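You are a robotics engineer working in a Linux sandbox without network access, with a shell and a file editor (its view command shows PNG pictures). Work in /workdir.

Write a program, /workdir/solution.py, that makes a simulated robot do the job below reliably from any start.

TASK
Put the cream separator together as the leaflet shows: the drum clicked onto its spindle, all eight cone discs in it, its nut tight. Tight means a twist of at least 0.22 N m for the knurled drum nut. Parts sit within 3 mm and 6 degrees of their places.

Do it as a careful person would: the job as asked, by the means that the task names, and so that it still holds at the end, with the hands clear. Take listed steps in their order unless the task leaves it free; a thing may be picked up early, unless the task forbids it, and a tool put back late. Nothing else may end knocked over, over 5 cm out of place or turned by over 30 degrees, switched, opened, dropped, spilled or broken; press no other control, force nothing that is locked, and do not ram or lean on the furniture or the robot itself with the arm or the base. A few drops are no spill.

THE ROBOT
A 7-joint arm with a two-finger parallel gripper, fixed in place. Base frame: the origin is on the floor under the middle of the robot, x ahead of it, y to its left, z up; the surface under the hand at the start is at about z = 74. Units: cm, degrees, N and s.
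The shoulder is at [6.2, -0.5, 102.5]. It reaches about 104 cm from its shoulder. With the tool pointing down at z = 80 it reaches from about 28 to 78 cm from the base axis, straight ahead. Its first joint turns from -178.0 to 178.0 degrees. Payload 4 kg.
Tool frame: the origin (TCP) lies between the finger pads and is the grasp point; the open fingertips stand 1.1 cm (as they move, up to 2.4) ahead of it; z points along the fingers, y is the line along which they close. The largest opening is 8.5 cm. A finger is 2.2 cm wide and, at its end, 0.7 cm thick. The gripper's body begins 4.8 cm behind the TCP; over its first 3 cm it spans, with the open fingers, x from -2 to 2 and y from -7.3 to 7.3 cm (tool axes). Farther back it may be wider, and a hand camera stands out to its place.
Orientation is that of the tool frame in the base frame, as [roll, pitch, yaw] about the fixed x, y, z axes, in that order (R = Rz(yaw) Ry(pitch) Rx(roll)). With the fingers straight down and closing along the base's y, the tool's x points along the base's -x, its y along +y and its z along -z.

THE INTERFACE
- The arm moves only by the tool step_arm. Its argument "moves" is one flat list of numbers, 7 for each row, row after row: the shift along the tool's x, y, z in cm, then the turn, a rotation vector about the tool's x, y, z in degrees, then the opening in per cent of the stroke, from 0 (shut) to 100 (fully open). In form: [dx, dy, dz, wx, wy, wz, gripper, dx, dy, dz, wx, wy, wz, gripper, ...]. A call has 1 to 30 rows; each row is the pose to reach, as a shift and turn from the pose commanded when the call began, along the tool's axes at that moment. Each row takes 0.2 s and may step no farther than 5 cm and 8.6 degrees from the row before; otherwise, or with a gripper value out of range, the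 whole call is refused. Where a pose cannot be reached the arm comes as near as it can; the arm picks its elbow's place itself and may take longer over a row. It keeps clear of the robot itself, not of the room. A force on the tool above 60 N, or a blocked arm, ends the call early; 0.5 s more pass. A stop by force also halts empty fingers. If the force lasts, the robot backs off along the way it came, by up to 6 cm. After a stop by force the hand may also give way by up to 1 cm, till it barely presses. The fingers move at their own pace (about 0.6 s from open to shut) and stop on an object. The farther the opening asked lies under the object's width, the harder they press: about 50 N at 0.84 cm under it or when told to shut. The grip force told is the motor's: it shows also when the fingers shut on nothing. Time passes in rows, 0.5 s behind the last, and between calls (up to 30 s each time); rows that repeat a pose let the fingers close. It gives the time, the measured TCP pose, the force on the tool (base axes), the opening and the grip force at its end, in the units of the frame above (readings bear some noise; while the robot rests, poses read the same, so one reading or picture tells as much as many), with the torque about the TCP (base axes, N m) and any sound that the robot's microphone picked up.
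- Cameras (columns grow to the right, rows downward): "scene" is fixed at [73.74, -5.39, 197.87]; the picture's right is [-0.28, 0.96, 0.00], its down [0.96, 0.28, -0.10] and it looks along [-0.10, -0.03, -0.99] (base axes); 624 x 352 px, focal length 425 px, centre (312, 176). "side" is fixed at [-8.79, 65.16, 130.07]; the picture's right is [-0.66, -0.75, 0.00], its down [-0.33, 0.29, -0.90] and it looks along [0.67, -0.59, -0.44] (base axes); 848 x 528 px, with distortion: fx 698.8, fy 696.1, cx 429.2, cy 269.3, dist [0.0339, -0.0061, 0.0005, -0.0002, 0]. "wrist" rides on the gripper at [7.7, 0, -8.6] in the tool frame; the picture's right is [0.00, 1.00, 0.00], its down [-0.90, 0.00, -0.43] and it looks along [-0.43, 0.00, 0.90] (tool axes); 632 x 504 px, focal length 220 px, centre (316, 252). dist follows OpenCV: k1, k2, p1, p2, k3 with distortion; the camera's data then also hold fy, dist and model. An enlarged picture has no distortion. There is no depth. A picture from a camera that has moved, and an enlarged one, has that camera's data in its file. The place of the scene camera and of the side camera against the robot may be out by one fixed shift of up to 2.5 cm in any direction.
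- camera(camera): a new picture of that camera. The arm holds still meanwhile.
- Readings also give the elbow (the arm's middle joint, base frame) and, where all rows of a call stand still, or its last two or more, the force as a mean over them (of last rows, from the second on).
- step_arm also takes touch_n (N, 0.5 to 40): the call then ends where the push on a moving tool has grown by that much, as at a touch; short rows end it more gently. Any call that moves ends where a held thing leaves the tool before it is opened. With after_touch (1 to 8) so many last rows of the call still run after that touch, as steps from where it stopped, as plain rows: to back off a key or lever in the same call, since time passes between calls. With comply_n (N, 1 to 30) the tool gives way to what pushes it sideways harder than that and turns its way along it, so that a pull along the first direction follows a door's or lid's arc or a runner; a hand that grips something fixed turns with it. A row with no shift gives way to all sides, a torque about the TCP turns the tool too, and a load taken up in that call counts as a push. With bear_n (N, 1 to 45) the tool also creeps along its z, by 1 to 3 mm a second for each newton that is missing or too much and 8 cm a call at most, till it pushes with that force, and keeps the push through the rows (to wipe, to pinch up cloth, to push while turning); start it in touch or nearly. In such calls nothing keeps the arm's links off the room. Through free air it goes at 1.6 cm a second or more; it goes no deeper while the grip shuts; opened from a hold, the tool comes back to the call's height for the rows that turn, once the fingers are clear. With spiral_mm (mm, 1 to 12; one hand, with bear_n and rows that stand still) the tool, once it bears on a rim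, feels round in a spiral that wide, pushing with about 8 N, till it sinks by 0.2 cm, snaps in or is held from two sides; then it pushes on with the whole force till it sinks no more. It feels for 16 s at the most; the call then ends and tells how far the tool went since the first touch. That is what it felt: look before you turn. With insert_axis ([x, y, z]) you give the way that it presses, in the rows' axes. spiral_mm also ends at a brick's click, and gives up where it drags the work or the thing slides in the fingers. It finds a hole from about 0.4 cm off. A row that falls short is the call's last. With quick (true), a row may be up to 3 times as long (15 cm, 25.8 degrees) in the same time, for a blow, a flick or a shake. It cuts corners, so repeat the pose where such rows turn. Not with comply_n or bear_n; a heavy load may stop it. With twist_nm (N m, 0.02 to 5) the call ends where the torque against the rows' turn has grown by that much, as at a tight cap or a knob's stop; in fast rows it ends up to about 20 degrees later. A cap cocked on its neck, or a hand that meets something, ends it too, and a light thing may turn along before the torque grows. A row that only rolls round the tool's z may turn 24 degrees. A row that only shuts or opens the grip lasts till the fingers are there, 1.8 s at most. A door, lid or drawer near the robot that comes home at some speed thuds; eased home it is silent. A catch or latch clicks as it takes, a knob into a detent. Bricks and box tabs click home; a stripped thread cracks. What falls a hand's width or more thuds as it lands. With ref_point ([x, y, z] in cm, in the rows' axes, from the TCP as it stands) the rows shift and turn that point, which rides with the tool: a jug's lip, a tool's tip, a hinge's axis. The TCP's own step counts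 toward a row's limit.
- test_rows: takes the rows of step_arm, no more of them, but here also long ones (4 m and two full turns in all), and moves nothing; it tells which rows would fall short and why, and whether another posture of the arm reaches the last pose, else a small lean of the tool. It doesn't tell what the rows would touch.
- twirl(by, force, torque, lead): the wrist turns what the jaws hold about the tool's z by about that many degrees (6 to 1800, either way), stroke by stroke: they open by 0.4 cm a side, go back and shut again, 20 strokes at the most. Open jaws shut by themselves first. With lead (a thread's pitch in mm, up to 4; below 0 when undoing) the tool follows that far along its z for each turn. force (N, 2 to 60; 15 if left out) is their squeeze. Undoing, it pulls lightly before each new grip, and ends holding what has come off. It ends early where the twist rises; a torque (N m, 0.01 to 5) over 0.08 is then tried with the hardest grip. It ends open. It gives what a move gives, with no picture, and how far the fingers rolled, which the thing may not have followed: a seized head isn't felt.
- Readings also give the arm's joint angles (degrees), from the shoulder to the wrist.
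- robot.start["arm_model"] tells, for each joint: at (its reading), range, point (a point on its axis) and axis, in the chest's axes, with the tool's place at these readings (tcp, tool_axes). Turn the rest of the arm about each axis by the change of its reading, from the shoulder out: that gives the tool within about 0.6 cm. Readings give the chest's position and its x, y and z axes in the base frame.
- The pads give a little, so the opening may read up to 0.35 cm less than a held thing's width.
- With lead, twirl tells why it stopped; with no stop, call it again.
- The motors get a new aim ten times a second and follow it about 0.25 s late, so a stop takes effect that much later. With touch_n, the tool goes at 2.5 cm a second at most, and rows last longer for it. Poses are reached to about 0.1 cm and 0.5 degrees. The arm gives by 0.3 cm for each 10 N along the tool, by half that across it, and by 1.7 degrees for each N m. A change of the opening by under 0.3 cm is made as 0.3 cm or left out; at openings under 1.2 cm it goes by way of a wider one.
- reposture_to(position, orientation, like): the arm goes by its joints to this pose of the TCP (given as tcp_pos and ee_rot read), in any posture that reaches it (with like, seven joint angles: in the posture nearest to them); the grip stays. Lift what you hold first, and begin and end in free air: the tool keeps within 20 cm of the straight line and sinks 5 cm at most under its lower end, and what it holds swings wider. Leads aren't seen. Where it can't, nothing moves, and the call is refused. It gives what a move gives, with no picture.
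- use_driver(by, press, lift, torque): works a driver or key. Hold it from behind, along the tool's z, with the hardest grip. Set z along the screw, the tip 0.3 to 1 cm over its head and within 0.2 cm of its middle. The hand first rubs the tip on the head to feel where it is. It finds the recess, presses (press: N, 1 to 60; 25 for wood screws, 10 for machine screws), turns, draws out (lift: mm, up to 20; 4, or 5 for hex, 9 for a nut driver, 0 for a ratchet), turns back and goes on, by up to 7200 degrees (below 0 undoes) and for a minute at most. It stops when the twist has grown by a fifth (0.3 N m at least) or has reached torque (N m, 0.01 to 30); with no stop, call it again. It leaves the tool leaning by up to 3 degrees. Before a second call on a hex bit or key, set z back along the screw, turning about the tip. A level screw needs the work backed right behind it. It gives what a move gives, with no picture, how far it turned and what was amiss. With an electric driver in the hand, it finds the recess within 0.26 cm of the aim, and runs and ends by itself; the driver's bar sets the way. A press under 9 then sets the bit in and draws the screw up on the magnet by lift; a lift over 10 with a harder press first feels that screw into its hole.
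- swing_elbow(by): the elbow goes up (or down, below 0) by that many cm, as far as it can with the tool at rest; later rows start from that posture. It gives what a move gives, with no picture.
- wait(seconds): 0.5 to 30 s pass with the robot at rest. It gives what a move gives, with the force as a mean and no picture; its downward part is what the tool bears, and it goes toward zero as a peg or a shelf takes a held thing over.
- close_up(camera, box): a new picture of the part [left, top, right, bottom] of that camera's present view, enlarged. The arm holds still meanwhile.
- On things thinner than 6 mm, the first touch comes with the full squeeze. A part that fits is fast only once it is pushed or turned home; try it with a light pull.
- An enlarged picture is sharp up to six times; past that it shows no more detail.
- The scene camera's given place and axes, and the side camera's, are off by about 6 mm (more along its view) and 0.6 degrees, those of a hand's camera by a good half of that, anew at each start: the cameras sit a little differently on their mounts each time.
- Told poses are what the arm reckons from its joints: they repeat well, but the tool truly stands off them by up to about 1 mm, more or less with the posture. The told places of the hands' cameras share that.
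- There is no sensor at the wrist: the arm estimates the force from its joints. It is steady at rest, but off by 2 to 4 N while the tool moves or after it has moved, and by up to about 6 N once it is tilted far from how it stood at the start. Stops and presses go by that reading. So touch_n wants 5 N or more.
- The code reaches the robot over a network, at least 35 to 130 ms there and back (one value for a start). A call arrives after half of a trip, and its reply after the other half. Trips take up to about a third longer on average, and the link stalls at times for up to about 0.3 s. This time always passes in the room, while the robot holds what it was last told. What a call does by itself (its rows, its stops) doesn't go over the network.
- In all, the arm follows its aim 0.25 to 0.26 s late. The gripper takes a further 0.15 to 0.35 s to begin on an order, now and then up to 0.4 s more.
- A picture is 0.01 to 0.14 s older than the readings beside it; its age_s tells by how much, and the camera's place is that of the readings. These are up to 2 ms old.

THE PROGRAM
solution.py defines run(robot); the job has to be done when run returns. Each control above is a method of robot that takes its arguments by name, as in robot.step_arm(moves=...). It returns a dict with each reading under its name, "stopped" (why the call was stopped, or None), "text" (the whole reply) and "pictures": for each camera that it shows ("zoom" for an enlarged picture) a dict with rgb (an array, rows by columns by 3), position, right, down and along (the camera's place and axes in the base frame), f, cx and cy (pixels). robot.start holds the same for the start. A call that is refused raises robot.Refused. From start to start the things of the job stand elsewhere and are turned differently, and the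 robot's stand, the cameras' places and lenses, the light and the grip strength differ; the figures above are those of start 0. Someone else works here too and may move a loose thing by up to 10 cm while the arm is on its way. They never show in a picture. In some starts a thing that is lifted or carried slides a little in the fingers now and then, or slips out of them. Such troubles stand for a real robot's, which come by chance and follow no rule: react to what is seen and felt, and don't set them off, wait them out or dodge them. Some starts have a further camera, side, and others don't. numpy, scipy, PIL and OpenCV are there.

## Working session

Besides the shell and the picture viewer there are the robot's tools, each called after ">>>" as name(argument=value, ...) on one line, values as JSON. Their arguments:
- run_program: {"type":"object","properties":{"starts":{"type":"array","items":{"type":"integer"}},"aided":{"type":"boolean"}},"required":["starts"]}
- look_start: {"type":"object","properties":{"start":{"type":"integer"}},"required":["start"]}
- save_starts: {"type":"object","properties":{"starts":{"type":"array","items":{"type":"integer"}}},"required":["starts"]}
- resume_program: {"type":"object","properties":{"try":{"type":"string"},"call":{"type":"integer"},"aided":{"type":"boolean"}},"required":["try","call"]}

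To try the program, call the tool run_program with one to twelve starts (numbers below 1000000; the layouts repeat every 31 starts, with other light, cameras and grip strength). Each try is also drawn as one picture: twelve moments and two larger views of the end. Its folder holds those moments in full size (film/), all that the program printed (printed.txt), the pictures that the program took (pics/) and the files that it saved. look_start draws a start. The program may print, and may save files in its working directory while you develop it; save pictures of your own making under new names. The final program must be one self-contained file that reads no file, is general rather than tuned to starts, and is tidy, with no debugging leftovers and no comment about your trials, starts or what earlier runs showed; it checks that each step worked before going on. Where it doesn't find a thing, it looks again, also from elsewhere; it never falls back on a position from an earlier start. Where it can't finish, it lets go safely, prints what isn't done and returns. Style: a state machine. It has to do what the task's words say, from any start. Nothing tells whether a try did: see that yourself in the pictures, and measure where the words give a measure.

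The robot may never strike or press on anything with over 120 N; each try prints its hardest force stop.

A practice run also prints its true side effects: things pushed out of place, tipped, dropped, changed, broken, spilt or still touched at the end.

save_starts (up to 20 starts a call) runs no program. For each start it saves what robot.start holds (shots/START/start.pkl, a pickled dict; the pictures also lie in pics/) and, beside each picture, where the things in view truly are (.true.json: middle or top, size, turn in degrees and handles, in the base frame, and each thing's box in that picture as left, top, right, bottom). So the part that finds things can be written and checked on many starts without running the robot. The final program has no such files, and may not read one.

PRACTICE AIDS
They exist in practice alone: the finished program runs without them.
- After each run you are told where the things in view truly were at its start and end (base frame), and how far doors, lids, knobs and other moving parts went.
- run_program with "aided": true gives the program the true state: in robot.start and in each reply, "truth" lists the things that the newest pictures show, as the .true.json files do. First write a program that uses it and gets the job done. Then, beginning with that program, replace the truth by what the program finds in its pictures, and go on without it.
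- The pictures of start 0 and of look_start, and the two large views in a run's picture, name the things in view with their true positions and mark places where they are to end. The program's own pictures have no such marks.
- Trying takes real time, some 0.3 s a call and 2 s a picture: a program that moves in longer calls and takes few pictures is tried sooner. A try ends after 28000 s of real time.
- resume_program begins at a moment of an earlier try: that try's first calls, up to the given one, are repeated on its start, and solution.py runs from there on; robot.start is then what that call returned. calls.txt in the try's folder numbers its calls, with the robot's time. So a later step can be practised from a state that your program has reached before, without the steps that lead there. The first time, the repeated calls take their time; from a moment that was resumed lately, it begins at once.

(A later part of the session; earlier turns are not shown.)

View /workdir/v/a.png

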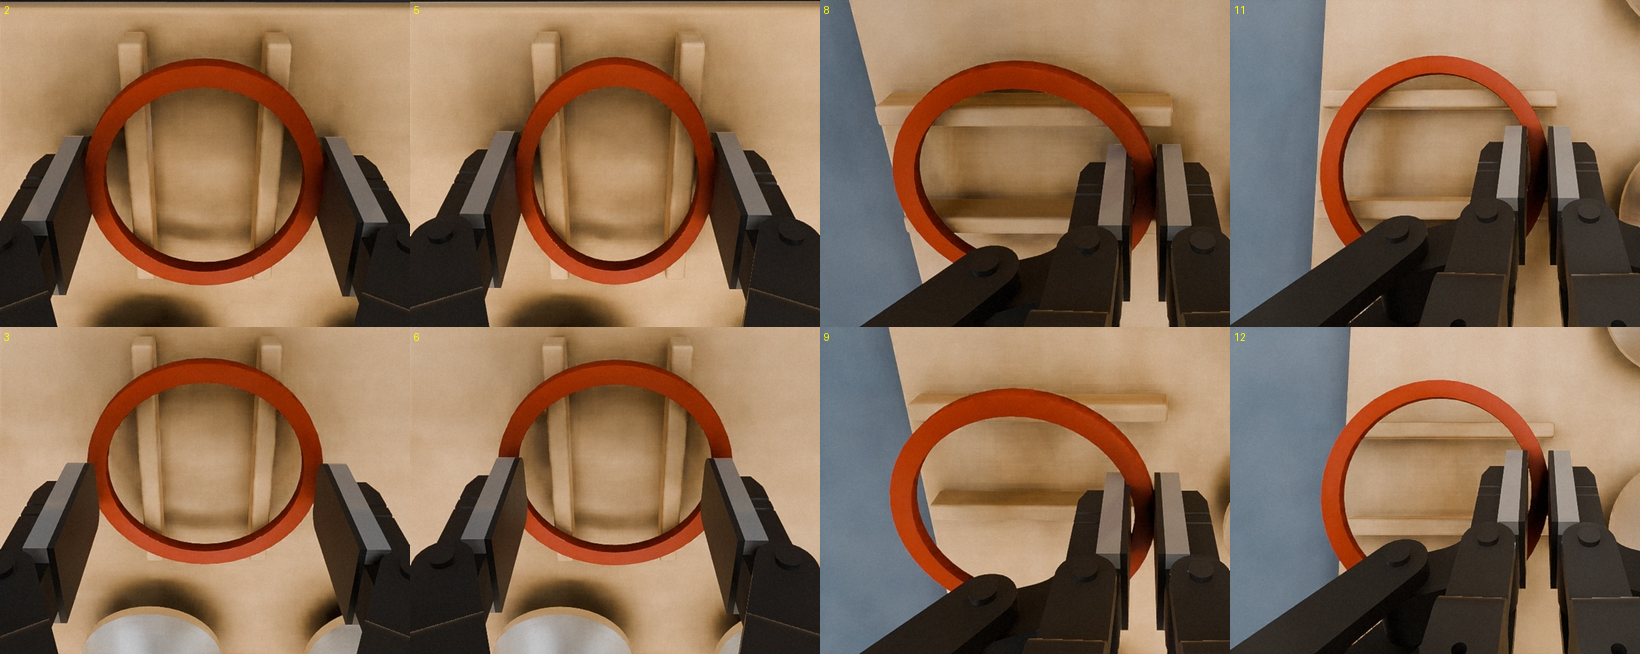

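```bash
cd /workdir && ls && wc -l src/*.py && cat build.sh && cat src/p1_shapes.py
```

```text
__pycache__
build.sh
cal0.npy
dev.py
drumax.npy
ed.py
exp.py
lg.sh
m1.py
m2.py
m3.py
m4.py
m5.py
meas.py
mkexp.py
mont.py
pics
rl.py
runs
shots
show.py
solution.py
src
start0
t1.py
t2.py
t3.py
t4.py
t5.py
t6.py
t7.py
v
   47 src/dev0.py
   28 src/dev1.py
  350 src/p1_shapes.py
  219 src/p2_vision.py
  246 src/p3_survey.py
  149 src/p4_arm.py
  179 src/p5_plan.py
  264 src/p6_job.py
   53 src/z_debug.py
 1535 total
#!/bin/bash
# ./build.sh [final]
cd /workdir
if [ "$1" = final ]; then cat src/p[1-9]*.py > solution.py; else cat src/p[1-9]*.py src/z_debug.py > solution.py; fi
python3 -m py_compile solution.py && wc -l solution.py
"""Assembles the cream separator as its leaflet shows.

Every part is a body of revolution. The hand camera finds the parts by their round edges, measures
how each one sits in the fingers and checks where it ends up. Units: cm, degrees, N.
"""
import itertools
from dataclasses import dataclass, field, replace
from enum import Enum, auto
from functools import lru_cache

import cv2
import numpy as np
from scipy import ndimage
from scipy.spatial.transform import Rotation

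TABLE = 74.0
FULL_OPENING = 8.52
UP = np.array([0.0, 0.0, 1.0])
DOWN = np.diag([-1.0, 1.0, -1.0])


class Setback(Exception):
    """A step did not work; it may be tried again."""


# ---------------------------------------------------------------- geometry

def about_z(angle):
    c, s = np.cos(np.radians(angle)), np.sin(np.radians(angle))
    return np.array([[c, -s, 0], [s, c, 0], [0, 0, 1.0]])


def about_y(angle):
    c, s = np.cos(np.radians(angle)), np.sin(np.radians(angle))
    return np.array([[c, 0, s], [0, 1.0, 0], [-s, 0, c]])


def turn(vector):
    return Rotation.from_rotvec(vector, degrees=True).as_matrix()


def turn_vector(matrix):
    return Rotation.from_matrix(matrix).as_rotvec(degrees=True)


def unit(vector):
    return vector / np.maximum(np.linalg.norm(vector, axis=-1, keepdims=True), 1e-9)


def wrap(angle):
    return (angle + 180.0) % 360.0 - 180.0


def bearing(vector):
    return np.degrees(np.arctan2(vector[1], vector[0]))


def angle_between(a, b):
    return np.degrees(np.arccos(np.clip(a @ b, -1, 1)))


def swing(a, b):
    """The shortest turn that takes direction a to direction b."""
    return turn(unit(np.cross(a, b)) * angle_between(a, b))


def circle(radius, height, angles):
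    angles = np.radians(angles)
    return np.stack([radius * np.cos(angles), radius * np.sin(angles), np.full(len(angles), height)], 1)


@dataclass(frozen=True, eq=False)
class Pose:
    R: np.ndarray
    p: np.ndarray

    def __mul__(self, other):
        return Pose(self.R @ other.R, self.R @ other.p + self.p)

    @property
    def axis(self):
        return self.R[:, 2]

    @property
    def tilt(self):
        return angle_between(self.axis, UP)

    def inverse(self):
        return Pose(self.R.T, -self.R.T @ self.p)

    def to_world(self, points):
        return np.asarray(points) @ self.R.T + self.p

    def to_local(self, points):
        return (np.asarray(points) - self.p) @ self.R

    def shifted(self, shift):
        return Pose(self.R, self.p + shift)

    def raised(self, height):
        return self.shifted(height * UP)

    def spun(self, angle):
        return Pose(self.R @ about_z(angle), self.p)

    def gap(self, other):
        """Distance and angle to another pose."""
        return np.linalg.norm(other.p - self.p), np.linalg.norm(turn_vector(self.R.T @ other.R))

    def toward(self, other, share):
        return Pose(self.R @ turn(share * turn_vector(self.R.T @ other.R)), self.p + share * (other.p - self.p))


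def upright(x, y, z, yaw=0.0):
    return Pose(about_z(yaw), np.array([x, y, z], float))


# ---------------------------------------------------------------- the parts

@dataclass(eq=False)
class Block:
    """A box that stands on the level of its pose."""
    pose: Pose
    size: tuple

    def corners(self):
        return self.pose.to_world(np.array(list(itertools.product((-0.5, 0.5), (-0.5, 0.5), (0, 1)))) * self.size)

    def distance(self, points):
        beyond = np.abs(self.pose.to_local(points) - self.size[2] / 2 * UP) - np.array(self.size) / 2
        return np.linalg.norm(np.maximum(beyond, 0), axis=-1) + np.minimum(beyond.max(-1), 0)


@dataclass(frozen=True)
class Grip:
    """Where the pads take a part: across it, or by its wall at a radius."""
    height: float           # of the place of contact over the part's foot
    width: float
    bite: float             # how far the fingertips reach past that place
    squeeze: float = 1.0    # how far under the width the jaws are driven
    radius: float = 0.0
    gap: float = 0.6        # between the part and each open finger
    leans: tuple = (0, 8, 16, 24, 32, 40)

    @property
    def open(self):
        return min(self.width + 2 * self.gap, FULL_OPENING)


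@dataclass(eq=False)
class Nose:
    """What tells a part's heading: points that show a colour, and points beside them that do not."""
    colour: str
    on: np.ndarray
    beside: np.ndarray


@dataclass(eq=False)
class Shape:
    """A body of revolution, in (radius, height) pairs from the middle of its foot."""
    name: str
    outline: list                                  # its section
    marks: list = field(default_factory=list)      # the round edges that show best from above
    rims: list = field(default_factory=list)       # further round edges
    flanks: list = field(default_factory=list)     # straight sides, whose silhouettes show
    colour: str = 'steel'
    patch: tuple = (0.0, 0.0)                      # a circle that shows the colour
    grips: list = field(default_factory=list)
    blocks: list = field(default_factory=list)     # what sticks out of it
    nose: Nose = None

    CELL = 0.04
    BORDER = 3.0

    def __post_init__(self):
        section = np.array(self.outline, float)
        self.radius, self.height = section.max(0)
        cells = np.zeros((int((self.height + 2 * self.BORDER) / self.CELL),
                          int((self.radius + self.BORDER) / self.CELL)), np.uint8)
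        cv2.fillPoly(cells, [np.round((section + [0, self.BORDER]) / self.CELL).astype(np.int32)], 1)
        self.field = self.CELL * (ndimage.distance_transform_edt(cells == 0) - ndimage.distance_transform_edt(cells))
        self.skin = np.concatenate([circle(r, z, np.arange(0, 360, 30 if r > 2 else 90)) for r, z in self.hull()]
                                   + [block.corners() for block in self.blocks])

    def hull(self):
        """Points along the outer side of the section, 2 cm apart at most."""
        corners = cv2.convexHull(np.float32(self.outline))[:, 0]
        return [a + (b - a) * share for a, b in zip(corners, np.roll(corners, -1, 0))
                for share in np.arange(0, 1, 1 / np.ceil(np.linalg.norm(b - a) / 2))]

    def rests(self):
        """The poses in which it can rest on a level at z = 0: upright, upside down and on its longest side."""
        corners = cv2.convexHull(np.float32(self.outline))[:, 0]
        a, b = max(((a, b) for a, b in zip(corners, np.roll(corners, -1, 0)) if min(a[0], b[0]) > 0 and a[1] != b[1]),
                   key=lambda side: np.linalg.norm(side[1] - side[0]))
        lying = about_y(90 - np.degrees(np.arctan((b[0] - a[0]) / (b[1] - a[1]))))
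        return [Pose(R, -(self.skin @ R[2]).min() * UP) for R in (np.eye(3), about_y(180), lying)]

    def distance(self, points):
        """Signed distance of points, given in the part's frame, from its surface."""
        rows = (points[..., 2] + self.BORDER) / self.CELL
        cols = np.hypot(points[..., 0], points[..., 1]) / self.CELL
        near_rows = np.clip(rows, 0, self.field.shape[0] - 1)
        near_cols = np.minimum(cols, self.field.shape[1] - 1)
        beyond = self.CELL * np.hypot(rows - near_rows, cols - near_cols)
        distance = self.field[np.rint(near_rows).astype(int), np.rint(near_cols).astype(int)] + 0.9 * beyond
        return np.min([distance] + [block.distance(points) for block in self.blocks], axis=0)


def post(name, radius, height):
    return Shape(name, [(0, 0), (radius, 0), (radius, height), (0, height)])


def seat_lip(top):
    """The stepped rim of a stacking part, from its outer wall over to its inner wall."""
    return [(6.05, top - 0.9), (6.72, top - 0.9), (6.72, top), (6.42, top), (6.26, top - 0.28),
            (6.26, top - 0.8), (5.7, top - 0.8)]


def channel(colour, floor):
    """A spout's channel, as an obstacle and as a sign of its heading."""
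    def strips(*sides):
        return np.array([(x, y, floor + 0.6) for x in np.arange(7.5, 10.3, 0.4) for y in sides])
    return dict(blocks=[Block(upright(8.3, 0, floor), (4.6, 2.0, 1.2))],
                nose=Nose(colour, strips(-0.9, -0.6, -0.2, 0.2, 0.6, 0.9), strips(-2, -1.6, -1.3, 1.3, 1.6, 2)))


def cone_disc(top):
    return [(0.86, top), (1.24, top), (1.38, top - 0.14), (1.38, 1.72), (2.72, 0.35), (2.72, 0), (2.3, 0), (0.86, 1.5)]


HOUSING = Shape(
    'housing',
    [(0, 0), (7.55, 0), (7.55, 1), (6.8, 6), (6.8, 10.32), (6.42, 10.32), (6.26, 10.05), (6.26, 9.5), (5.6, 9.5),
     (5.6, 6), (1.1, 6), (1.1, 6.28), (0.5, 6.28), (0.5, 7.72), (0.36, 7.86), (0, 7.86)],
    marks=[(6.8, 10.32), (5.6, 9.5), (1.1, 6.28)], rims=[(0.36, 7.86)], colour='ivory', patch=(5.9, 9.5),
    blocks=[Block(upright(0, 0, 0), (2.2, 19.0, 1.0))],
    nose=Nose('red', circle(6.9, 6.8, np.arange(-37, 38, 2)), circle(6.9, 6.8, np.r_[-57:-38:2, 39:58:2])))
DRUM = Shape(
    'drum base',
    [(0, 1.9), (0.55, 1.9), (0.55, 0), (1.35, 0), (1.35, 1.8), (3.15, 1.8), (3.15, 0), (3.55, 0), (3.55, 2.4),
     (2.8, 2.4), (2.8, 2.85), (2.3, 2.85), (1.2, 4.6), (0.78, 4.6), (0.78, 11.7), (0.58, 11.7), (0.58, 12.48),
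     (0.48, 12.6), (0, 12.6)],
    marks=[(3.55, 2.4), (2.8, 2.85), (2.3, 2.85), (1.2, 4.6)], rims=[(3.55, 0), (0.78, 11.7), (0.48, 12.6)],
    flanks=[((3.55, 0), (3.55, 2.4)), ((2.3, 2.85), (1.2, 4.6)), ((0.78, 4.6), (0.78, 11.7))], patch=(3.2, 2.4),
    grips=[Grip(8.5, 1.56, 1.5, leans=(0, 8, 16)), Grip(7.2, 1.56, 1.0, leans=tuple(range(42, 107, 8)))])
RING = Shape(
    'rubber ring', [(2.98, 0), (3.55, 0), (3.55, 0.5), (2.98, 0.5)],
    marks=[(3.55, 0.5), (2.98, 0.5)], rims=[(3.55, 0), (2.98, 0)], colour='red', patch=(3.27, 0.5),
    grips=[Grip(0.25, 7.1, 0.5, squeeze=1.0)])
DISC = Shape(
    'cone disc', cone_disc(2.2),
    marks=[(0.86, 2.2), (1.26, 2.18), (2.72, 0.35)], rims=[(2.72, 0)], flanks=[((2.72, 0.35), (1.38, 1.72))],
    patch=(1.9, 1.2), grips=[Grip(0.17, 5.44, 0.55, squeeze=0.5)])
NECKED = Shape(
    'necked disc', cone_disc(3.7),
    marks=[(0.86, 3.7), (1.26, 3.68), (2.72, 0.33)], rims=[(2.72, 0)],
    flanks=[((2.72, 0.35), (1.38, 1.72)), ((1.38, 1.72), (1.38, 3.56))], colour='red', patch=(2.1, 1.0),
    grips=[Grip(2.8, 2.76, 0.8, squeeze=0.5)])
HOOD = Shape(
    'drum hood', [(3.1, 0), (3.4, 0), (3.4, 5.3), (1.8, 7.48), (1.8, 8.8), (1.48, 8.8), (1.48, 7.2), (3.1, 5.1)],
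    marks=[(1.8, 8.8), (1.48, 8.8), (3.4, 5.3)], rims=[(1.8, 7.48), (3.4, 0)],
    flanks=[((3.4, 0), (3.4, 5.3)), ((3.4, 5.3), (1.8, 7.48))], patch=(1.64, 8.8),
    grips=[Grip(8.2, 3.6, 0.55)])
NUT = Shape(
    'drum nut', [(0.64, 0), (1.9, 0), (1.9, 1.28), (0.64, 1.28)],
    marks=[(1.9, 1.28), (0.64, 1.28)], rims=[(1.9, 0), (0.64, 0)], colour='brass', patch=(1.3, 1.28),
    grips=[Grip(0.75, 3.8, 0.5)])
MILK = Shape(
    'milk spout', [(5.7, 0), (6.05, 0)] + seat_lip(8.4) + [(5.7, 5.5), (2.28, 7.4), (2.28, 7.1), (5.7, 5.2)],
    marks=[(6.72, 8.4), (5.7, 7.6), (2.28, 7.4)], rims=[(6.05, 0)], flanks=[((6.05, 0), (6.05, 7.5))],
    colour='blue', patch=(3.6, 6.7), grips=[Grip(7.6, 1.02, 0.9, radius=6.21)], **channel('blue', 5.3))
CREAM = Shape(
    'cream spout', [(2.28, 0), (6.05, 0)] + seat_lip(3.6) + [(5.7, 0.3), (2.28, 0.3)],
    marks=[(6.72, 3.6), (5.7, 2.8), (2.28, 0.28)], rims=[(6.05, 0)], colour='yellow', patch=(3.6, 0.3),
    grips=[Grip(2.8, 1.02, 1.3, radius=6.21)], **channel('yellow', 0.9))
CHAMBER = Shape(
    'float chamber',
    [(0, 0), (6.05, 0)] + seat_lip(3.8) + [(5.7, 0.3), (2.94, 0.3), (2.94, 1), (2.66, 1), (2.66, 0.3), (0, 0.3)],
    marks=[(6.72, 3.8), (6.08, 3.02), (2.94, 1)], rims=[(2.66, 1), (6.05, 0)], colour='white', patch=(4.0, 0.3),
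    grips=[Grip(3.0, 1.02, 1.3, radius=6.21)])
FLOAT = Shape(
    'float', [(0, 0), (2.2, 0), (2.4, 0.2), (2.4, 2), (2.2, 2.2), (0, 2.2)],
    marks=[(2.4, 2.0)], rims=[(2.2, 2.2), (2.4, 0.2)], flanks=[((2.4, 0.2), (2.4, 2))],
    colour='orange', patch=(1.2, 2.2), grips=[Grip(1.5, 4.8, 0.5, squeeze=0.4)])
TANK = Shape(
    'milk tank',
    [(0, 0), (6.05, 0), (6.05, 1.1), (8.15, 3.85), (8.15, 8.5), (7.9, 8.5), (7.9, 3.9), (5.7, 1.1), (5.7, 0.3),
     (0.9, 0.3), (0.9, 1.8), (0.75, 1.9), (0.6, 1.8), (0.6, 0.3), (0, 0.3)],
    marks=[(8.15, 8.45), (7.9, 8.5), (0.8, 1.85)], rims=[(8.15, 3.85)], colour='white', patch=(3.0, 0.3),
    grips=[Grip(7.2, 0.25, 1.8, radius=8.02, gap=0.9)])
PLUG = Shape(
    'plug', [(0, 0), (0.4, 0), (0.52, 0.2), (0.52, 7), (1.1, 7), (1.1, 9.02), (0.9, 9.2), (0, 9.2)],
    marks=[(1.1, 9.02)], rims=[(0.9, 9.2), (1.1, 7)], flanks=[((1.1, 7), (1.1, 9.02)), ((0.52, 2.4), (0.52, 7))],
    colour='green', patch=(0.45, 9.2), grips=[Grip(8.1, 2.2, 1.1, squeeze=0.6)])

# The heights over the table at which the parts stand on the board.
BOARD_TOP = 0.8
ON_BOARD = {RING: 1.8, DISC: 2.0, NECKED: 2.0, PLUG: BOARD_TOP}
PEG, PLUG_HOLDER, RAILS = post('peg', 0.8, 4.3), post('plug holder', 1.2, 3.0), (9.0, 4.0, 1.8)
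LEAFLET_WIDTH, LEAFLET_LENGTH, LEAFLET_LEAN = 42.4, 30.6, 30.0


@dataclass(eq=False)
class Body:
    """A part in a place. A spout's channel and the housing's label lie along its x."""
    shape: Shape
    pose: Pose

    @property
    def middle(self):
        return self.pose.to_world([0, 0, self.shape.height / 2])

    @property
    def top(self):
        return self.pose.to_world(self.shape.skin)[:, 2].max()

    def distance(self, points):
        return self.shape.distance(self.pose.to_local(points))


# ---------------------------------------------------------------- the hand

def fingertip(opening):
    """How far the fingertips stand ahead of the TCP."""
    return np.sqrt(5.75 ** 2 - (3.7 - (FULL_OPENING - opening) / 2) ** 2) - 3.3


@lru_cache(maxsize=64)
def hand_balls(opening):
    """The fingers and the rest of the hand, as two arrays of balls (x, y, z, radius) in the tool frame."""
    tip, half = fingertip(opening), opening / 2
    crank = np.radians(40.06 - 6.9) - np.arcsin((half - 0.56) / 5.75)
    crank_end = np.array([3.06 + 3.17 * np.cos(crank), -8.35 + 3.17 * np.sin(crank)])
    knuckle, heel = np.array([half + 2.3, tip - 5.0]), np.array([half + 0.76, tip - 4.45])
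    fingers, rest = [], []
    for side in (-1, 1):
        for x, back in itertools.product((-0.75, 0, 0.75), (0.35, 1.0, 1.7, 2.4, 3.1)):
            fingers.append((x, side * (half + 0.35), tip - back, 0.35))
            fingers.append((x, side * (half + 0.3 + 0.2 * back), tip - back, 0.35))
        for a, b, wide, radius in ((crank_end, knuckle, 0.6, 0.75), (knuckle, heel, 0.6, 0.75),
                                   (heel, np.array([1.32, -7.75]), 1.35, 0.55)):
            for x, (y, z) in itertools.product((-wide, wide), np.linspace(a, b, 5)):
                rest.append((x, side * y, z, radius))
    rest += [(0, y, -6.4, 1.6) for y in (-1.5, 0, 1.5)]
    rest += [(*point, 1.3) for point in circle(2.6, -9.1, np.arange(0, 360, 45))]
    rest += [(0, 0, z, 4.2) for z in np.arange(-12.5, -29, -3)] + [(0, y, -31, 4.6) for y in (-2, 2)]
    rest += [(-4.4, y, z, 1.4) for y in (-0.7, 0.7) for z in (-9.5, -11, -12.5)]
    rest += [(8.5, 0, -9.9, 2.1), (5.6, 0, -11.6, 0.9)] + [(6.4, y, -16, 2.0) for y in (-3, 0, 3)]
    return np.array(fingers), np.array(rest)
```

```bash
cd /workdir && cat src/p2_vision.py src/p3_survey.py
```

```text
# ---------------------------------------------------------------- pictures

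def told_camera(data):
    left, _, right = np.linalg.svd(np.array([data['right'], data['down'], data['along']], float).T)
    return Pose(left @ right, np.array(data['position'], float))


def tool_pose(reply):
    return Pose(Rotation.from_euler('xyz', reply['ee_rot'], degrees=True).as_matrix(), np.array(reply['tcp_pos'], float))


class Mount:
    """Where the hand camera sits on the tool: as told, and how far it truly stands off that."""

    def __init__(self, start):
        self.told = tool_pose(start).inverse() * told_camera(start['pictures']['wrist'])
        self.error = Pose(np.eye(3), np.zeros(3))

    @property
    def pose(self):
        return self.told * self.error


class Picture:
    """A picture of the hand camera."""

    def __init__(self, data, mount, opening):
        self.mount = mount
        self.hand = told_camera(data) * mount.told.inverse()
        self.rgb = np.asarray(data['rgb'])[..., :3]
        self.smooth = cv2.GaussianBlur(self.rgb.astype(np.float32), (0, 0), 1.0)
        self.f = data['f']
        self.centre = np.array([data['cx'], data['cy']]) - 0.5
        self.size = np.array(self.rgb.shape[1::-1])
        self.free = self.free_of_hand(opening)

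    @property
    def camera(self):
        return self.hand * self.mount.pose

    def pixels(self, seen):
        return self.centre + self.f * seen[..., :2] / np.maximum(seen[..., 2:], 0.1)

    def project(self, points):
        return self.pixels(self.camera.to_local(points))

    def free_of_hand(self, opening):
        """The mask of the pixels that the fingers leave free."""
        free = np.ones(self.rgb.shape[:2], np.uint8)
        balls = np.concatenate(hand_balls(opening))
        balls = np.concatenate([balls[balls[:, 2] > -8], [(0, y, -6.5, 1.5) for y in np.arange(-6, 6.1)]])
        seen = self.mount.pose.to_local(balls[:, :3])
        for pixel, depth, radius in zip(self.pixels(seen), seen[:, 2], balls[:, 3]):
            if depth > 1:
                cv2.circle(free, tuple(int(v) for v in pixel), int(self.f * (radius + 0.22) / depth) + 1, 0, -1)
        free[:3], free[-3:], free[:, :3], free[:, -3:] = 0, 0, 0, 0
        return free

    def shows(self, pixels):
        return self.lookup(self.free, pixels) > 0

    def lookup(self, image, pixels):
        at = np.clip(np.rint(pixels), 0, self.size - 1).astype(int)
        return image[at[..., 1], at[..., 0]]

    def sample(self, pixels):
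        """Colours at a two-dimensional array of pixel positions."""
        pixels = pixels.astype(np.float32)
        return cv2.remap(self.smooth, pixels[..., 0], pixels[..., 1], cv2.INTER_LINEAR, borderMode=cv2.BORDER_REPLICATE)

    def unhidden(self, points, bodies):
        """Which of the points are in view, with the bodies in the way."""
        seen = self.shows(self.project(points))
        rays = points[:, None] + unit(self.camera.p - points)[:, None] * (0.2 * 1.09 ** np.arange(52))[:, None]
        for body in bodies:
            if np.linalg.norm(rays[::4, ::4] - body.middle, axis=2).min() < body.shape.radius + body.shape.height:
                seen &= body.distance(rays).min(1) > -0.07
        return seen


def edge_field(image, floor):
    """Edge strength (0 to 1) and direction, as the cosine and sine of twice its angle."""
    gx, gy = (cv2.Sobel(image, cv2.CV_32F, *order, scale=0.125) for order in ((1, 0), (0, 1)))
    xx, yy, xy = (gx * gx).sum(2), (gy * gy).sum(2), (gx * gy).sum(2)
    total = xx + yy + floor ** 2
    return (xx - yy) / total, 2 * xy / total


def model_edges(body, eye, spacing=0.25):
    """Points on a body's round edges and silhouettes as seen from the point eye, and their directions."""
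    shape, points, directions = body.shape, [], []
    for radius, height in shape.marks + shape.rims:
        count = int(np.clip(2 * np.pi * radius / spacing, 20, 80))
        angles = np.arange(count) * 360 / count
        points.append(circle(radius, height, angles))
        directions.append(circle(1, 0, angles + 90))
    local = body.pose.to_local(eye)
    for (r0, z0), (r1, z1) in shape.flanks:
        cosine = (r0 + (r1 - r0) * (local[2] - z0) / (z1 - z0)) / max(np.hypot(*local[:2]), 1e-6)
        if abs(cosine) < 0.95:
            sides = bearing(local) + np.degrees(np.arccos(cosine)) * np.array([-1, 1])
            for a, b in zip(circle(r0, z0, sides), circle(r1, z1, sides)):
                shares = np.linspace(0.1, 0.9, max(3, int((z1 - z0) / spacing)))
                points.append(a + shares[:, None] * (b - a))
                directions.append(np.tile(unit(b - a), (len(shares), 1)))
    return body.pose.to_world(np.concatenate(points)), np.concatenate(directions) @ body.pose.R.T


def visible_edges(picture, body, others=(), spacing=0.25):
    """The model's edge points that are in view, with their normals in the picture."""
    points, directions = model_edges(body, picture.camera.p, spacing)
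    seen = picture.unhidden(points, [body, *others])
    points, directions = points[seen], directions[seen]
    along = unit(picture.project(points + 0.01 * directions) - picture.project(points))
    return points, along[:, ::-1] * [1, -1]


def find_edges(picture, points, normals, reach):
    """The offset in pixels of the likeliest edge along each normal, and its weight (0 to 1)."""
    steps = np.arange(-np.ceil(reach) - 2, np.ceil(reach) + 2.1, 0.5)
    lines = picture.project(points)[:, None] + steps[:, None] * normals[:, None]
    aside = 1.5 * (normals[:, ::-1] * [1, -1])[:, None]
    colours = (picture.sample(lines - aside) + picture.sample(lines) + picture.sample(lines + aside)) / 3
    slope = np.linalg.norm(colours[:, 2:] - colours[:, :-2], axis=2)
    before, here, after = slope[:, :-2], slope[:, 1:-1], slope[:, 2:]
    peak = (here >= before) & (here > after) & (here > 1.5)
    strength = here / (here + 6)
    best = np.argmax(peak * strength * np.exp(-(steps[2:-2] / (reach + 1)) ** 2), axis=1)
    at = np.arange(len(points)), best
    fine = 0.25 * (before[at] - after[at]) / np.minimum(before[at] - 2 * here[at] + after[at], -1e-6)
    return steps[2:-2][best] + np.clip(fine, -0.25, 0.25), peak[at] * strength[at]


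@dataclass
class Fit:
    body: Body
    support: float      # the share of the model's edges that the pictures bear out
    count: int          # how many edge points were in view


def fit(body, pictures, slack, others=(), reach=0.4, free_mount=False):
    """Moves a body until its edges lie on those of the pictures.

    slack tells how far it may be off: along its x, y and z, and about its x and y.
    With free_mount the camera's place on the tool is corrected as well.
    """
    first, mount = body.pose, pictures[0].mount
    pivot = Pose(np.eye(3), np.array([0, 0, np.mean([z for _, z in body.shape.marks])]))
    first_error = mount.error
    spread = np.array([*slack, *([0.5] * 3 + [0.6] * 3 if free_mount else [])], float)

    def poses(state):
        pose = first * pivot * Pose(turn([*state[3:5], 0]), state[:3]) * pivot.inverse()
        return pose, first_error * Pose(turn(state[8:]), state[5:8]) if free_mount else first_error

    state, support, count = np.zeros(len(spread)), 0.0, 0
    for width in np.geomspace(reach, 0.05, 6):
        pose, mount.error = poses(state)
        body = Body(body.shape, pose)
        found = []
        for picture in pictures:
            points, normals = visible_edges(picture, body, others)
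            if len(points) >= 8:
                scale = picture.f / picture.camera.to_local(body.middle)[2]
                offsets, weights = find_edges(picture, points, normals, max(2.0, width * scale))
                targets = picture.project(points) + offsets[:, None] * normals
                found.append((picture, pose.to_local(points), normals, targets, weights, max(scale, 15.0)))
        if not found:
            return Fit(body, 0.0, 0)

        def misses(trial):
            trial_pose, error = poses(trial)
            return np.concatenate([
                ((picture.pixels((picture.hand * mount.told * error).to_local(trial_pose.to_world(local))) - targets)
                 * normals).sum(1) / scale for picture, local, normals, targets, _, scale in found])

        weights = np.concatenate([entry[4] for entry in found])
        for _ in range(3):
            miss = misses(state)
            slopes = np.stack([(misses(state + step) - miss) / 1e-3 for step in 1e-3 * np.eye(len(state))], 1)
            trust = weights / (1 + (miss / (0.5 * width)) ** 2) / (0.1 + width) ** 2
            state -= np.linalg.solve(slopes.T @ (trust[:, None] * slopes) + np.diag(spread ** -2),
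                                     slopes.T @ (trust * miss) + state / spread ** 2)
        support, count = np.mean((np.abs(misses(state)) < 0.06) & (weights > 0.25)), len(weights)
    pose, mount.error = poses(state)
    return Fit(Body(body.shape, pose), support, count)


def best_shift(body, pictures, shifts, others=(), blur=0.12):
    """Of the given shifts of a body, the one at which its edges show best, and its score (0 to 1)."""
    total, count = np.zeros(len(shifts)), 0
    for picture in pictures:
        points, normals = visible_edges(picture, body, others, spacing=0.5)
        if len(points) < 8:
            continue
        cosine, sine = blurred_field(picture, blur * picture.f / picture.camera.to_local(body.middle)[2])
        pixels = picture.project(points + shifts[:, None])
        nx, ny = normals.T
        agreement = picture.lookup(cosine, pixels) * (nx * nx - ny * ny) + picture.lookup(sine, pixels) * 2 * nx * ny
        total, count = total + agreement.sum(1), count + len(points)
    best = np.argmax(total)
    return Body(body.shape, body.pose.shifted(shifts[best])), total[best] / max(count, 1)


def blurred_field(picture, width):
    """The picture's edge field, spread over so many pixels."""
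    width = max(1, int(round(width)))
    cache = picture.__dict__.setdefault('fields', {})
    if width not in cache:
        parts = edge_field(picture.smooth, 3.0)
        cache[width] = [cv2.GaussianBlur(part, (0, 0), width) * picture.free * max(1.0, width / 2) for part in parts]
    return cache[width]


def level_shifts(reach, step):
    steps = np.arange(-reach, reach + step / 2, step)
    return np.array([(x, y, 0.0) for x in steps for y in steps if np.hypot(x, y) <= reach + step / 2])


# ---------------------------------------------------------------- finding the parts

def hue_and_saturation(colours):
    hsv = cv2.cvtColor(np.float32(colours).reshape(1, -1, 3) / 255, cv2.COLOR_RGB2HSV).reshape(np.shape(colours))
    return hsv[..., 0], hsv[..., 1]


def has_colour(colours, name):
    """Which of the colours pass for the named one."""
    hue, spread, palest, deepest = {
        'red': (4, 16, 0.45, 1), 'orange': (20, 12, 0.35, 1), 'yellow': (42, 14, 0.35, 1), 'brass': (36, 18, 0.25, 1),
        'green': (115, 45, 0.25, 1), 'blue': (208, 18, 0.48, 1), 'wood': (30, 16, 0.17, 0.55),
        'ivory': (40, 180, 0, 0.33), 'white': (0, 180, 0, 0.25), 'steel': (0, 180, 0, 0.4)}[name]
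    hues, saturation = hue_and_saturation(colours)
    return (np.abs(wrap(hues - hue)) <= spread) & (saturation >= palest) & (saturation <= deepest)


def colour_share(points, colour, pictures, bodies):
    """The share of the points that show in a colour, among those in view."""
    colours = np.concatenate([picture.lookup(picture.smooth, picture.project(points))[picture.unhidden(points, bodies)]
                              for picture in pictures])
    return has_colour(colours, colour).mean() if len(colours) >= 5 else 0.0


def colour_match(body, pictures, others=()):
    points = body.pose.to_world(circle(*body.shape.patch, np.arange(0, 360, 15)))
    return colour_share(points, body.shape.colour, pictures, [body, *others])


def headed(body, pictures, others=(), within=180):
    """The body spun to the heading that its nose shows, and how clearly it shows (0 to 1)."""
    nose, spins = body.shape.nose, np.arange(-within, within, 1.0)
    points = np.stack([body.pose.spun(spin).to_world(np.concatenate([nose.on, nose.beside])) for spin in spins])
    plain = Body(replace(body.shape, blocks=[]), body.pose)
    total, count = 0.0, 0
    for picture in pictures:
        seen = picture.unhidden(points.reshape(-1, 3), [plain, *others]).reshape(points.shape[:2])
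        colours = picture.sample(picture.project(points))
        total, count = total + seen * has_colour(colours, nose.colour), count + seen
    on, beside = (total[:, part].sum(1) / (count[:, part].sum(1) + 10)
                  for part in (slice(len(nose.on)), slice(len(nose.on), None)))
    scores = ndimage.gaussian_filter1d(on - 0.7 * beside, 2.0, mode='nearest')
    return Body(body.shape, body.pose.spun(spins[np.argmax(scores)])), scores.max()


def tint(colours):
    """A colour without its brightness."""
    logs = np.log(colours + 8.0)
    return logs - logs.mean(-1, keepdims=True)


class Plan:
    """A raster over a stretch of the table, with the pictures that show it. Rows run along x, columns along y."""

    CELL = 0.2

    def __init__(self, pictures, low, high):
        self.pictures, self.low = pictures, np.array(low, float)
        self.xy = np.stack(np.meshgrid(*(np.arange(a, b, self.CELL) for a, b in zip(low, high)), indexing='ij'), -1)

    def view(self, picture, z):
        """A picture laid onto the level z, and the mask of what it covers."""
        camera = picture.camera
        pixels = picture.pixels((self.xy @ camera.R[:2] + (z * UP - camera.p) @ camera.R).astype(np.float32))
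        return picture.sample(pixels), picture.shows(pixels)

    def at(self, image, points):
        cells = np.rint((np.asarray(points)[..., :2] - self.low) / self.CELL).astype(int)
        cells = np.clip(cells, 0, np.array(image.shape[:2]) - 1)
        return image[cells[..., 0], cells[..., 1]]

    def round_mean(self, image, radius, weight=np.ones_like):
        """For each cell, the mean of an image along a circle round it, weighted by twice the bearing."""
        steps = np.arange(-int(radius / self.CELL) - 3, int(radius / self.CELL) + 4) * self.CELL
        rows, cols = np.meshgrid(steps, steps, indexing='ij')
        ring = np.exp(-0.5 * ((np.hypot(rows, cols) - radius) / 0.14) ** 2)
        kernel = ring / ring.sum() * weight(2 * np.arctan2(rows, cols))
        return cv2.filter2D(np.float32(image), -1, np.float32(kernel), borderType=cv2.BORDER_CONSTANT)

    def standing(self, shape, z):
        """The likely places of a part that stands upright at the level z, with their scores, the best first."""
        total, weight, best = 0.0, 0.0, 0.0
        for picture in self.pictures:
            score = 0.0
            for radius, height in shape.marks:
                image, covered = self.view(picture, z + height)
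                for part, wave in zip(edge_field(image, 3.0), (np.cos, np.sin)):
                    score = score + self.round_mean(part * covered, radius, wave) / len(shape.marks)
            image, covered = self.view(picture, z + shape.patch[1])
            share = self.round_mean(covered, shape.radius)
            coloured = self.round_mean(has_colour(image, shape.colour) & covered, shape.patch[0])
            score = score / np.maximum(share, 0.7) * np.minimum(1, 0.2 + 2 * coloured)
            total, weight, best = total + score * share, weight + share, np.maximum(best, score)
        scores = (best + total / np.maximum(weight, 0.7)) / 2
        peaks = np.argwhere((scores == ndimage.maximum_filter(scores, 15)) & (scores > 0.3))
        return sorted(((Body(shape, upright(*self.xy[row, col], z)), scores[row, col]) for row, col in peaks),
                      key=lambda entry: -entry[1])

    def shown(self, test, z):
        """The cells of the level z whose colour passes a test in at least one picture."""
        views = (self.view(picture, z) for picture in self.pictures)
        return np.any([test(image) & covered for image, covered in views], axis=0)

    def blobs(self, mask, trim=0.6):
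        """The connected parts of a mask, as arrays of places, the largest first."""
        mask = cv2.morphologyEx(np.uint8(mask), cv2.MORPH_OPEN, np.ones((round(trim / self.CELL),) * 2))
        labels, _ = ndimage.label(mask)
        found = [self.xy[box][labels[box] == k + 1] for k, box in enumerate(ndimage.find_objects(labels))]
        return sorted(found, key=len, reverse=True)


def table_test(colour):
    """A test for the parts of an image that look like the bare table of this colour."""
    def test(image):
        smooth = np.hypot(*edge_field(image, 3.0)) < 0.6
        brighter = np.maximum(0, np.log((image.sum(-1) + 1) / colour.sum()) - 0.2)
        return smooth & (np.linalg.norm(tint(image) - tint(colour), axis=-1) + 0.5 * brighter < 0.17)
    return test


def rectangle(places):
    """The smallest rectangle round places: its pose on the table, with x along its short side, and its sides."""
    middle, sides, yaw = cv2.minAreaRect(np.float32(places))
    return upright(*middle, TABLE, yaw + 90 * (sides[0] > sides[1])), sorted(sides)


def find_leaflet(places):
    """The leaning leaflet, from the places of the table that it hides."""
    corners = cv2.approxPolyDP(cv2.convexHull(np.float32(places)), 1.0, True)[:, 0]
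    sides = [(a, b) for a, b in zip(corners, np.roll(corners, -1, 0)) if (a + b)[0] / 2 < places[:, 0].mean()]
    a, b = sorted(max(sides, key=lambda side: abs(side[1][1] - side[0][1])), key=lambda end: end[1])
    foot = upright(*(a + b) / 2, TABLE, bearing(b - a) - 90)
    width = LEAFLET_WIDTH + 2 + abs(np.linalg.norm(b - a) - LEAFLET_WIDTH)
    return Block(foot * Pose(about_y(LEAFLET_LEAN), np.zeros(3)) * upright(10, 0, 0), (20, width, LEAFLET_LENGTH))


class Scene:
    """What is known of the table and the things on it."""

    def __init__(self):
        self.stack = []         # the housing and the parts that are in place
        self.loose = []
        self.fixtures = []      # the board with its pegs, and the leaflet
        self.board = None
        self.plan = None
        self.top = None         # the plan's cells that lie on the table
        self.bare = None        # those with nothing on them

    def things(self, but=None):
        return [thing for thing in self.stack + self.loose + self.fixtures if thing is not but]

    def bodies(self, but=None):
        return [body for body in self.stack + self.loose if body is not but]

    def floor(self, point):
        on_board = self.board is not None and self.board.distance(np.array([*point[:2], TABLE + 0.4])) < 0
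        return TABLE + BOARD_TOP * on_board

    def lay_out(self, pictures):
        """Maps the table from pictures that cover it."""
        self.plan = plan = Plan(pictures, (20, -84), (104, 84))
        image, covered = plan.view(pictures[len(pictures) // 2], TABLE)
        ahead = covered & (plan.xy[..., 0] > 42) & (plan.xy[..., 1] < 10)
        self.bare = plan.shown(table_test(np.median(image[ahead], axis=0)), TABLE)
        pose, sides = rectangle(plan.blobs(self.bare, 1.6)[0])
        self.top = np.all(np.abs((plan.xy - pose.p[:2]) @ pose.R[:2, :2]) < np.array(sides) / 2 - 0.3, axis=-1)
        self.top &= plan.shown(lambda view: True, TABLE)

    def unexplained(self, things, margin):
        """The cells of the table that are covered by something else than these things."""
        covered = self.top & ~self.bare
        places = self.plan.xy[covered]
        heights = TABLE + np.array([0.4, 2, 4, 8])
        points = np.stack([np.c_[places, np.full(len(places), z)] for z in heights])
        for thing in things:
            near = thing.distance(points).min(0) < margin
            if isinstance(thing, Body) and thing.pose.tilt < 20:
                near |= np.linalg.norm(places - thing.pose.p[:2], axis=1) < thing.shape.radius
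            points, places = points[:, ~near], places[~near]
        left = np.zeros_like(covered)
        left[tuple(np.rint((places - self.plan.low) / Plan.CELL).astype(int).T)] = True
        return left

    def has_room(self, body):
        """Whether a body that was made out can be where it seems to be."""
        inside = Pose(body.pose.R, body.middle).to_world(0.6 * (body.shape.skin - body.shape.height / 2 * UP))
        return self.plan.at(self.top, body.middle) and all(
            np.linalg.norm((other.middle - body.middle)[:2]) > 0.8 * max(other.shape.radius, body.shape.radius)
            and other.distance(inside).min() > 0 for other in self.bodies())

    def find_standing(self, shape, count, levels, least=0.55):
        """Adds up to so many upright parts of a kind to the loose things."""
        found = sorted((entry for level in levels for entry in self.plan.standing(shape, TABLE + level)),
                       key=lambda entry: -entry[1])
        for body, score in found:
            if count > 0 and score > least and self.has_room(body):
                self.loose.append(headed(body, self.plan.pictures, self.bodies())[0] if shape.nose else body)
                count -= 1

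    def find_fixtures(self):
        """Finds the board, what the parts stand on there, and the leaflet."""
        plan, aside = self.plan, [body for body in self.bodies() if body.shape not in ON_BOARD]
        wood = plan.shown(lambda image: has_colour(image, 'wood'), TABLE + BOARD_TOP) & self.unexplained(aside, 1.0)
        discs = np.array([body.pose.p for body in self.loose if body.shape is DISC])
        blobs = [blob for blob in plan.blobs(wood, 1.4) if len(blob) > 2000]
        if not blobs or not len(discs):
            raise Setback('the board with the discs was not found')
        pose, sides = rectangle(min(blobs, key=lambda blob: np.linalg.norm(blob.mean(0) - discs.mean(0)[:2])))
        self.board = Block(pose, (*sides, BOARD_TOP))
        self.fixtures = [self.board]
        for body in self.loose:
            foot = Pose(pose.R, np.array([*body.pose.p[:2], TABLE]))
            if body.shape in (DISC, NECKED):
                self.fixtures.append(Body(PEG, foot))
            elif body.shape is RING:
                self.fixtures.append(Block(foot, RAILS))
            elif body.shape is PLUG:
                self.fixtures.append(Body(PLUG_HOLDER, foot))
        hidden = plan.blobs(self.unexplained(self.things(), 1.5), 2.0)
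        if hidden and len(hidden[0]) * Plan.CELL ** 2 > 150:
            self.fixtures.append(find_leaflet(hidden[0]))

    def find_fallen(self, shape):
        """Looks for a part, however it rests, wherever something unknown covers the table."""
        blobs = self.plan.blobs(self.unexplained(self.things(), 1.2), 0.8)
        blobs = [blob for blob in blobs if len(blob) * Plan.CELL ** 2 > 0.6 * shape.radius ** 2][:5]
        fits = [found for blob in blobs for found in self.resting(shape, blob, self.plan.pictures)]
        fits = [found for found in fits if found.count > 40 and found.support > 0.3 and self.has_room(found.body)]
        if fits:
            self.loose.append(max(fits, key=lambda found: found.support).body)

    def resting(self, shape, places, pictures):
        """The best fit of each way in which a part may rest on the given places."""
        middle, others = places.mean(0), self.bodies()
        reach = min(np.linalg.norm(places - middle, axis=1).max(), 5.0)
        shifts = level_shifts(reach, 0.25)
        for rest in shape.rests():
            tries = []
            for yaw in np.arange(0, 360, 6) if 1 < rest.tilt < 179 else [0]:
                body = Body(shape, upright(0, 0, self.floor(middle), yaw) * rest)
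                body = Body(shape, body.pose.shifted([*(middle - body.middle[:2]), 0]))
                tries.append(best_shift(body, pictures, shifts, others, blur=0.15))
            body = max(tries, key=lambda entry: entry[1])[0]
            yield fit(body, pictures, (0.5, 0.5, 0.5, 4, 4), others)
```

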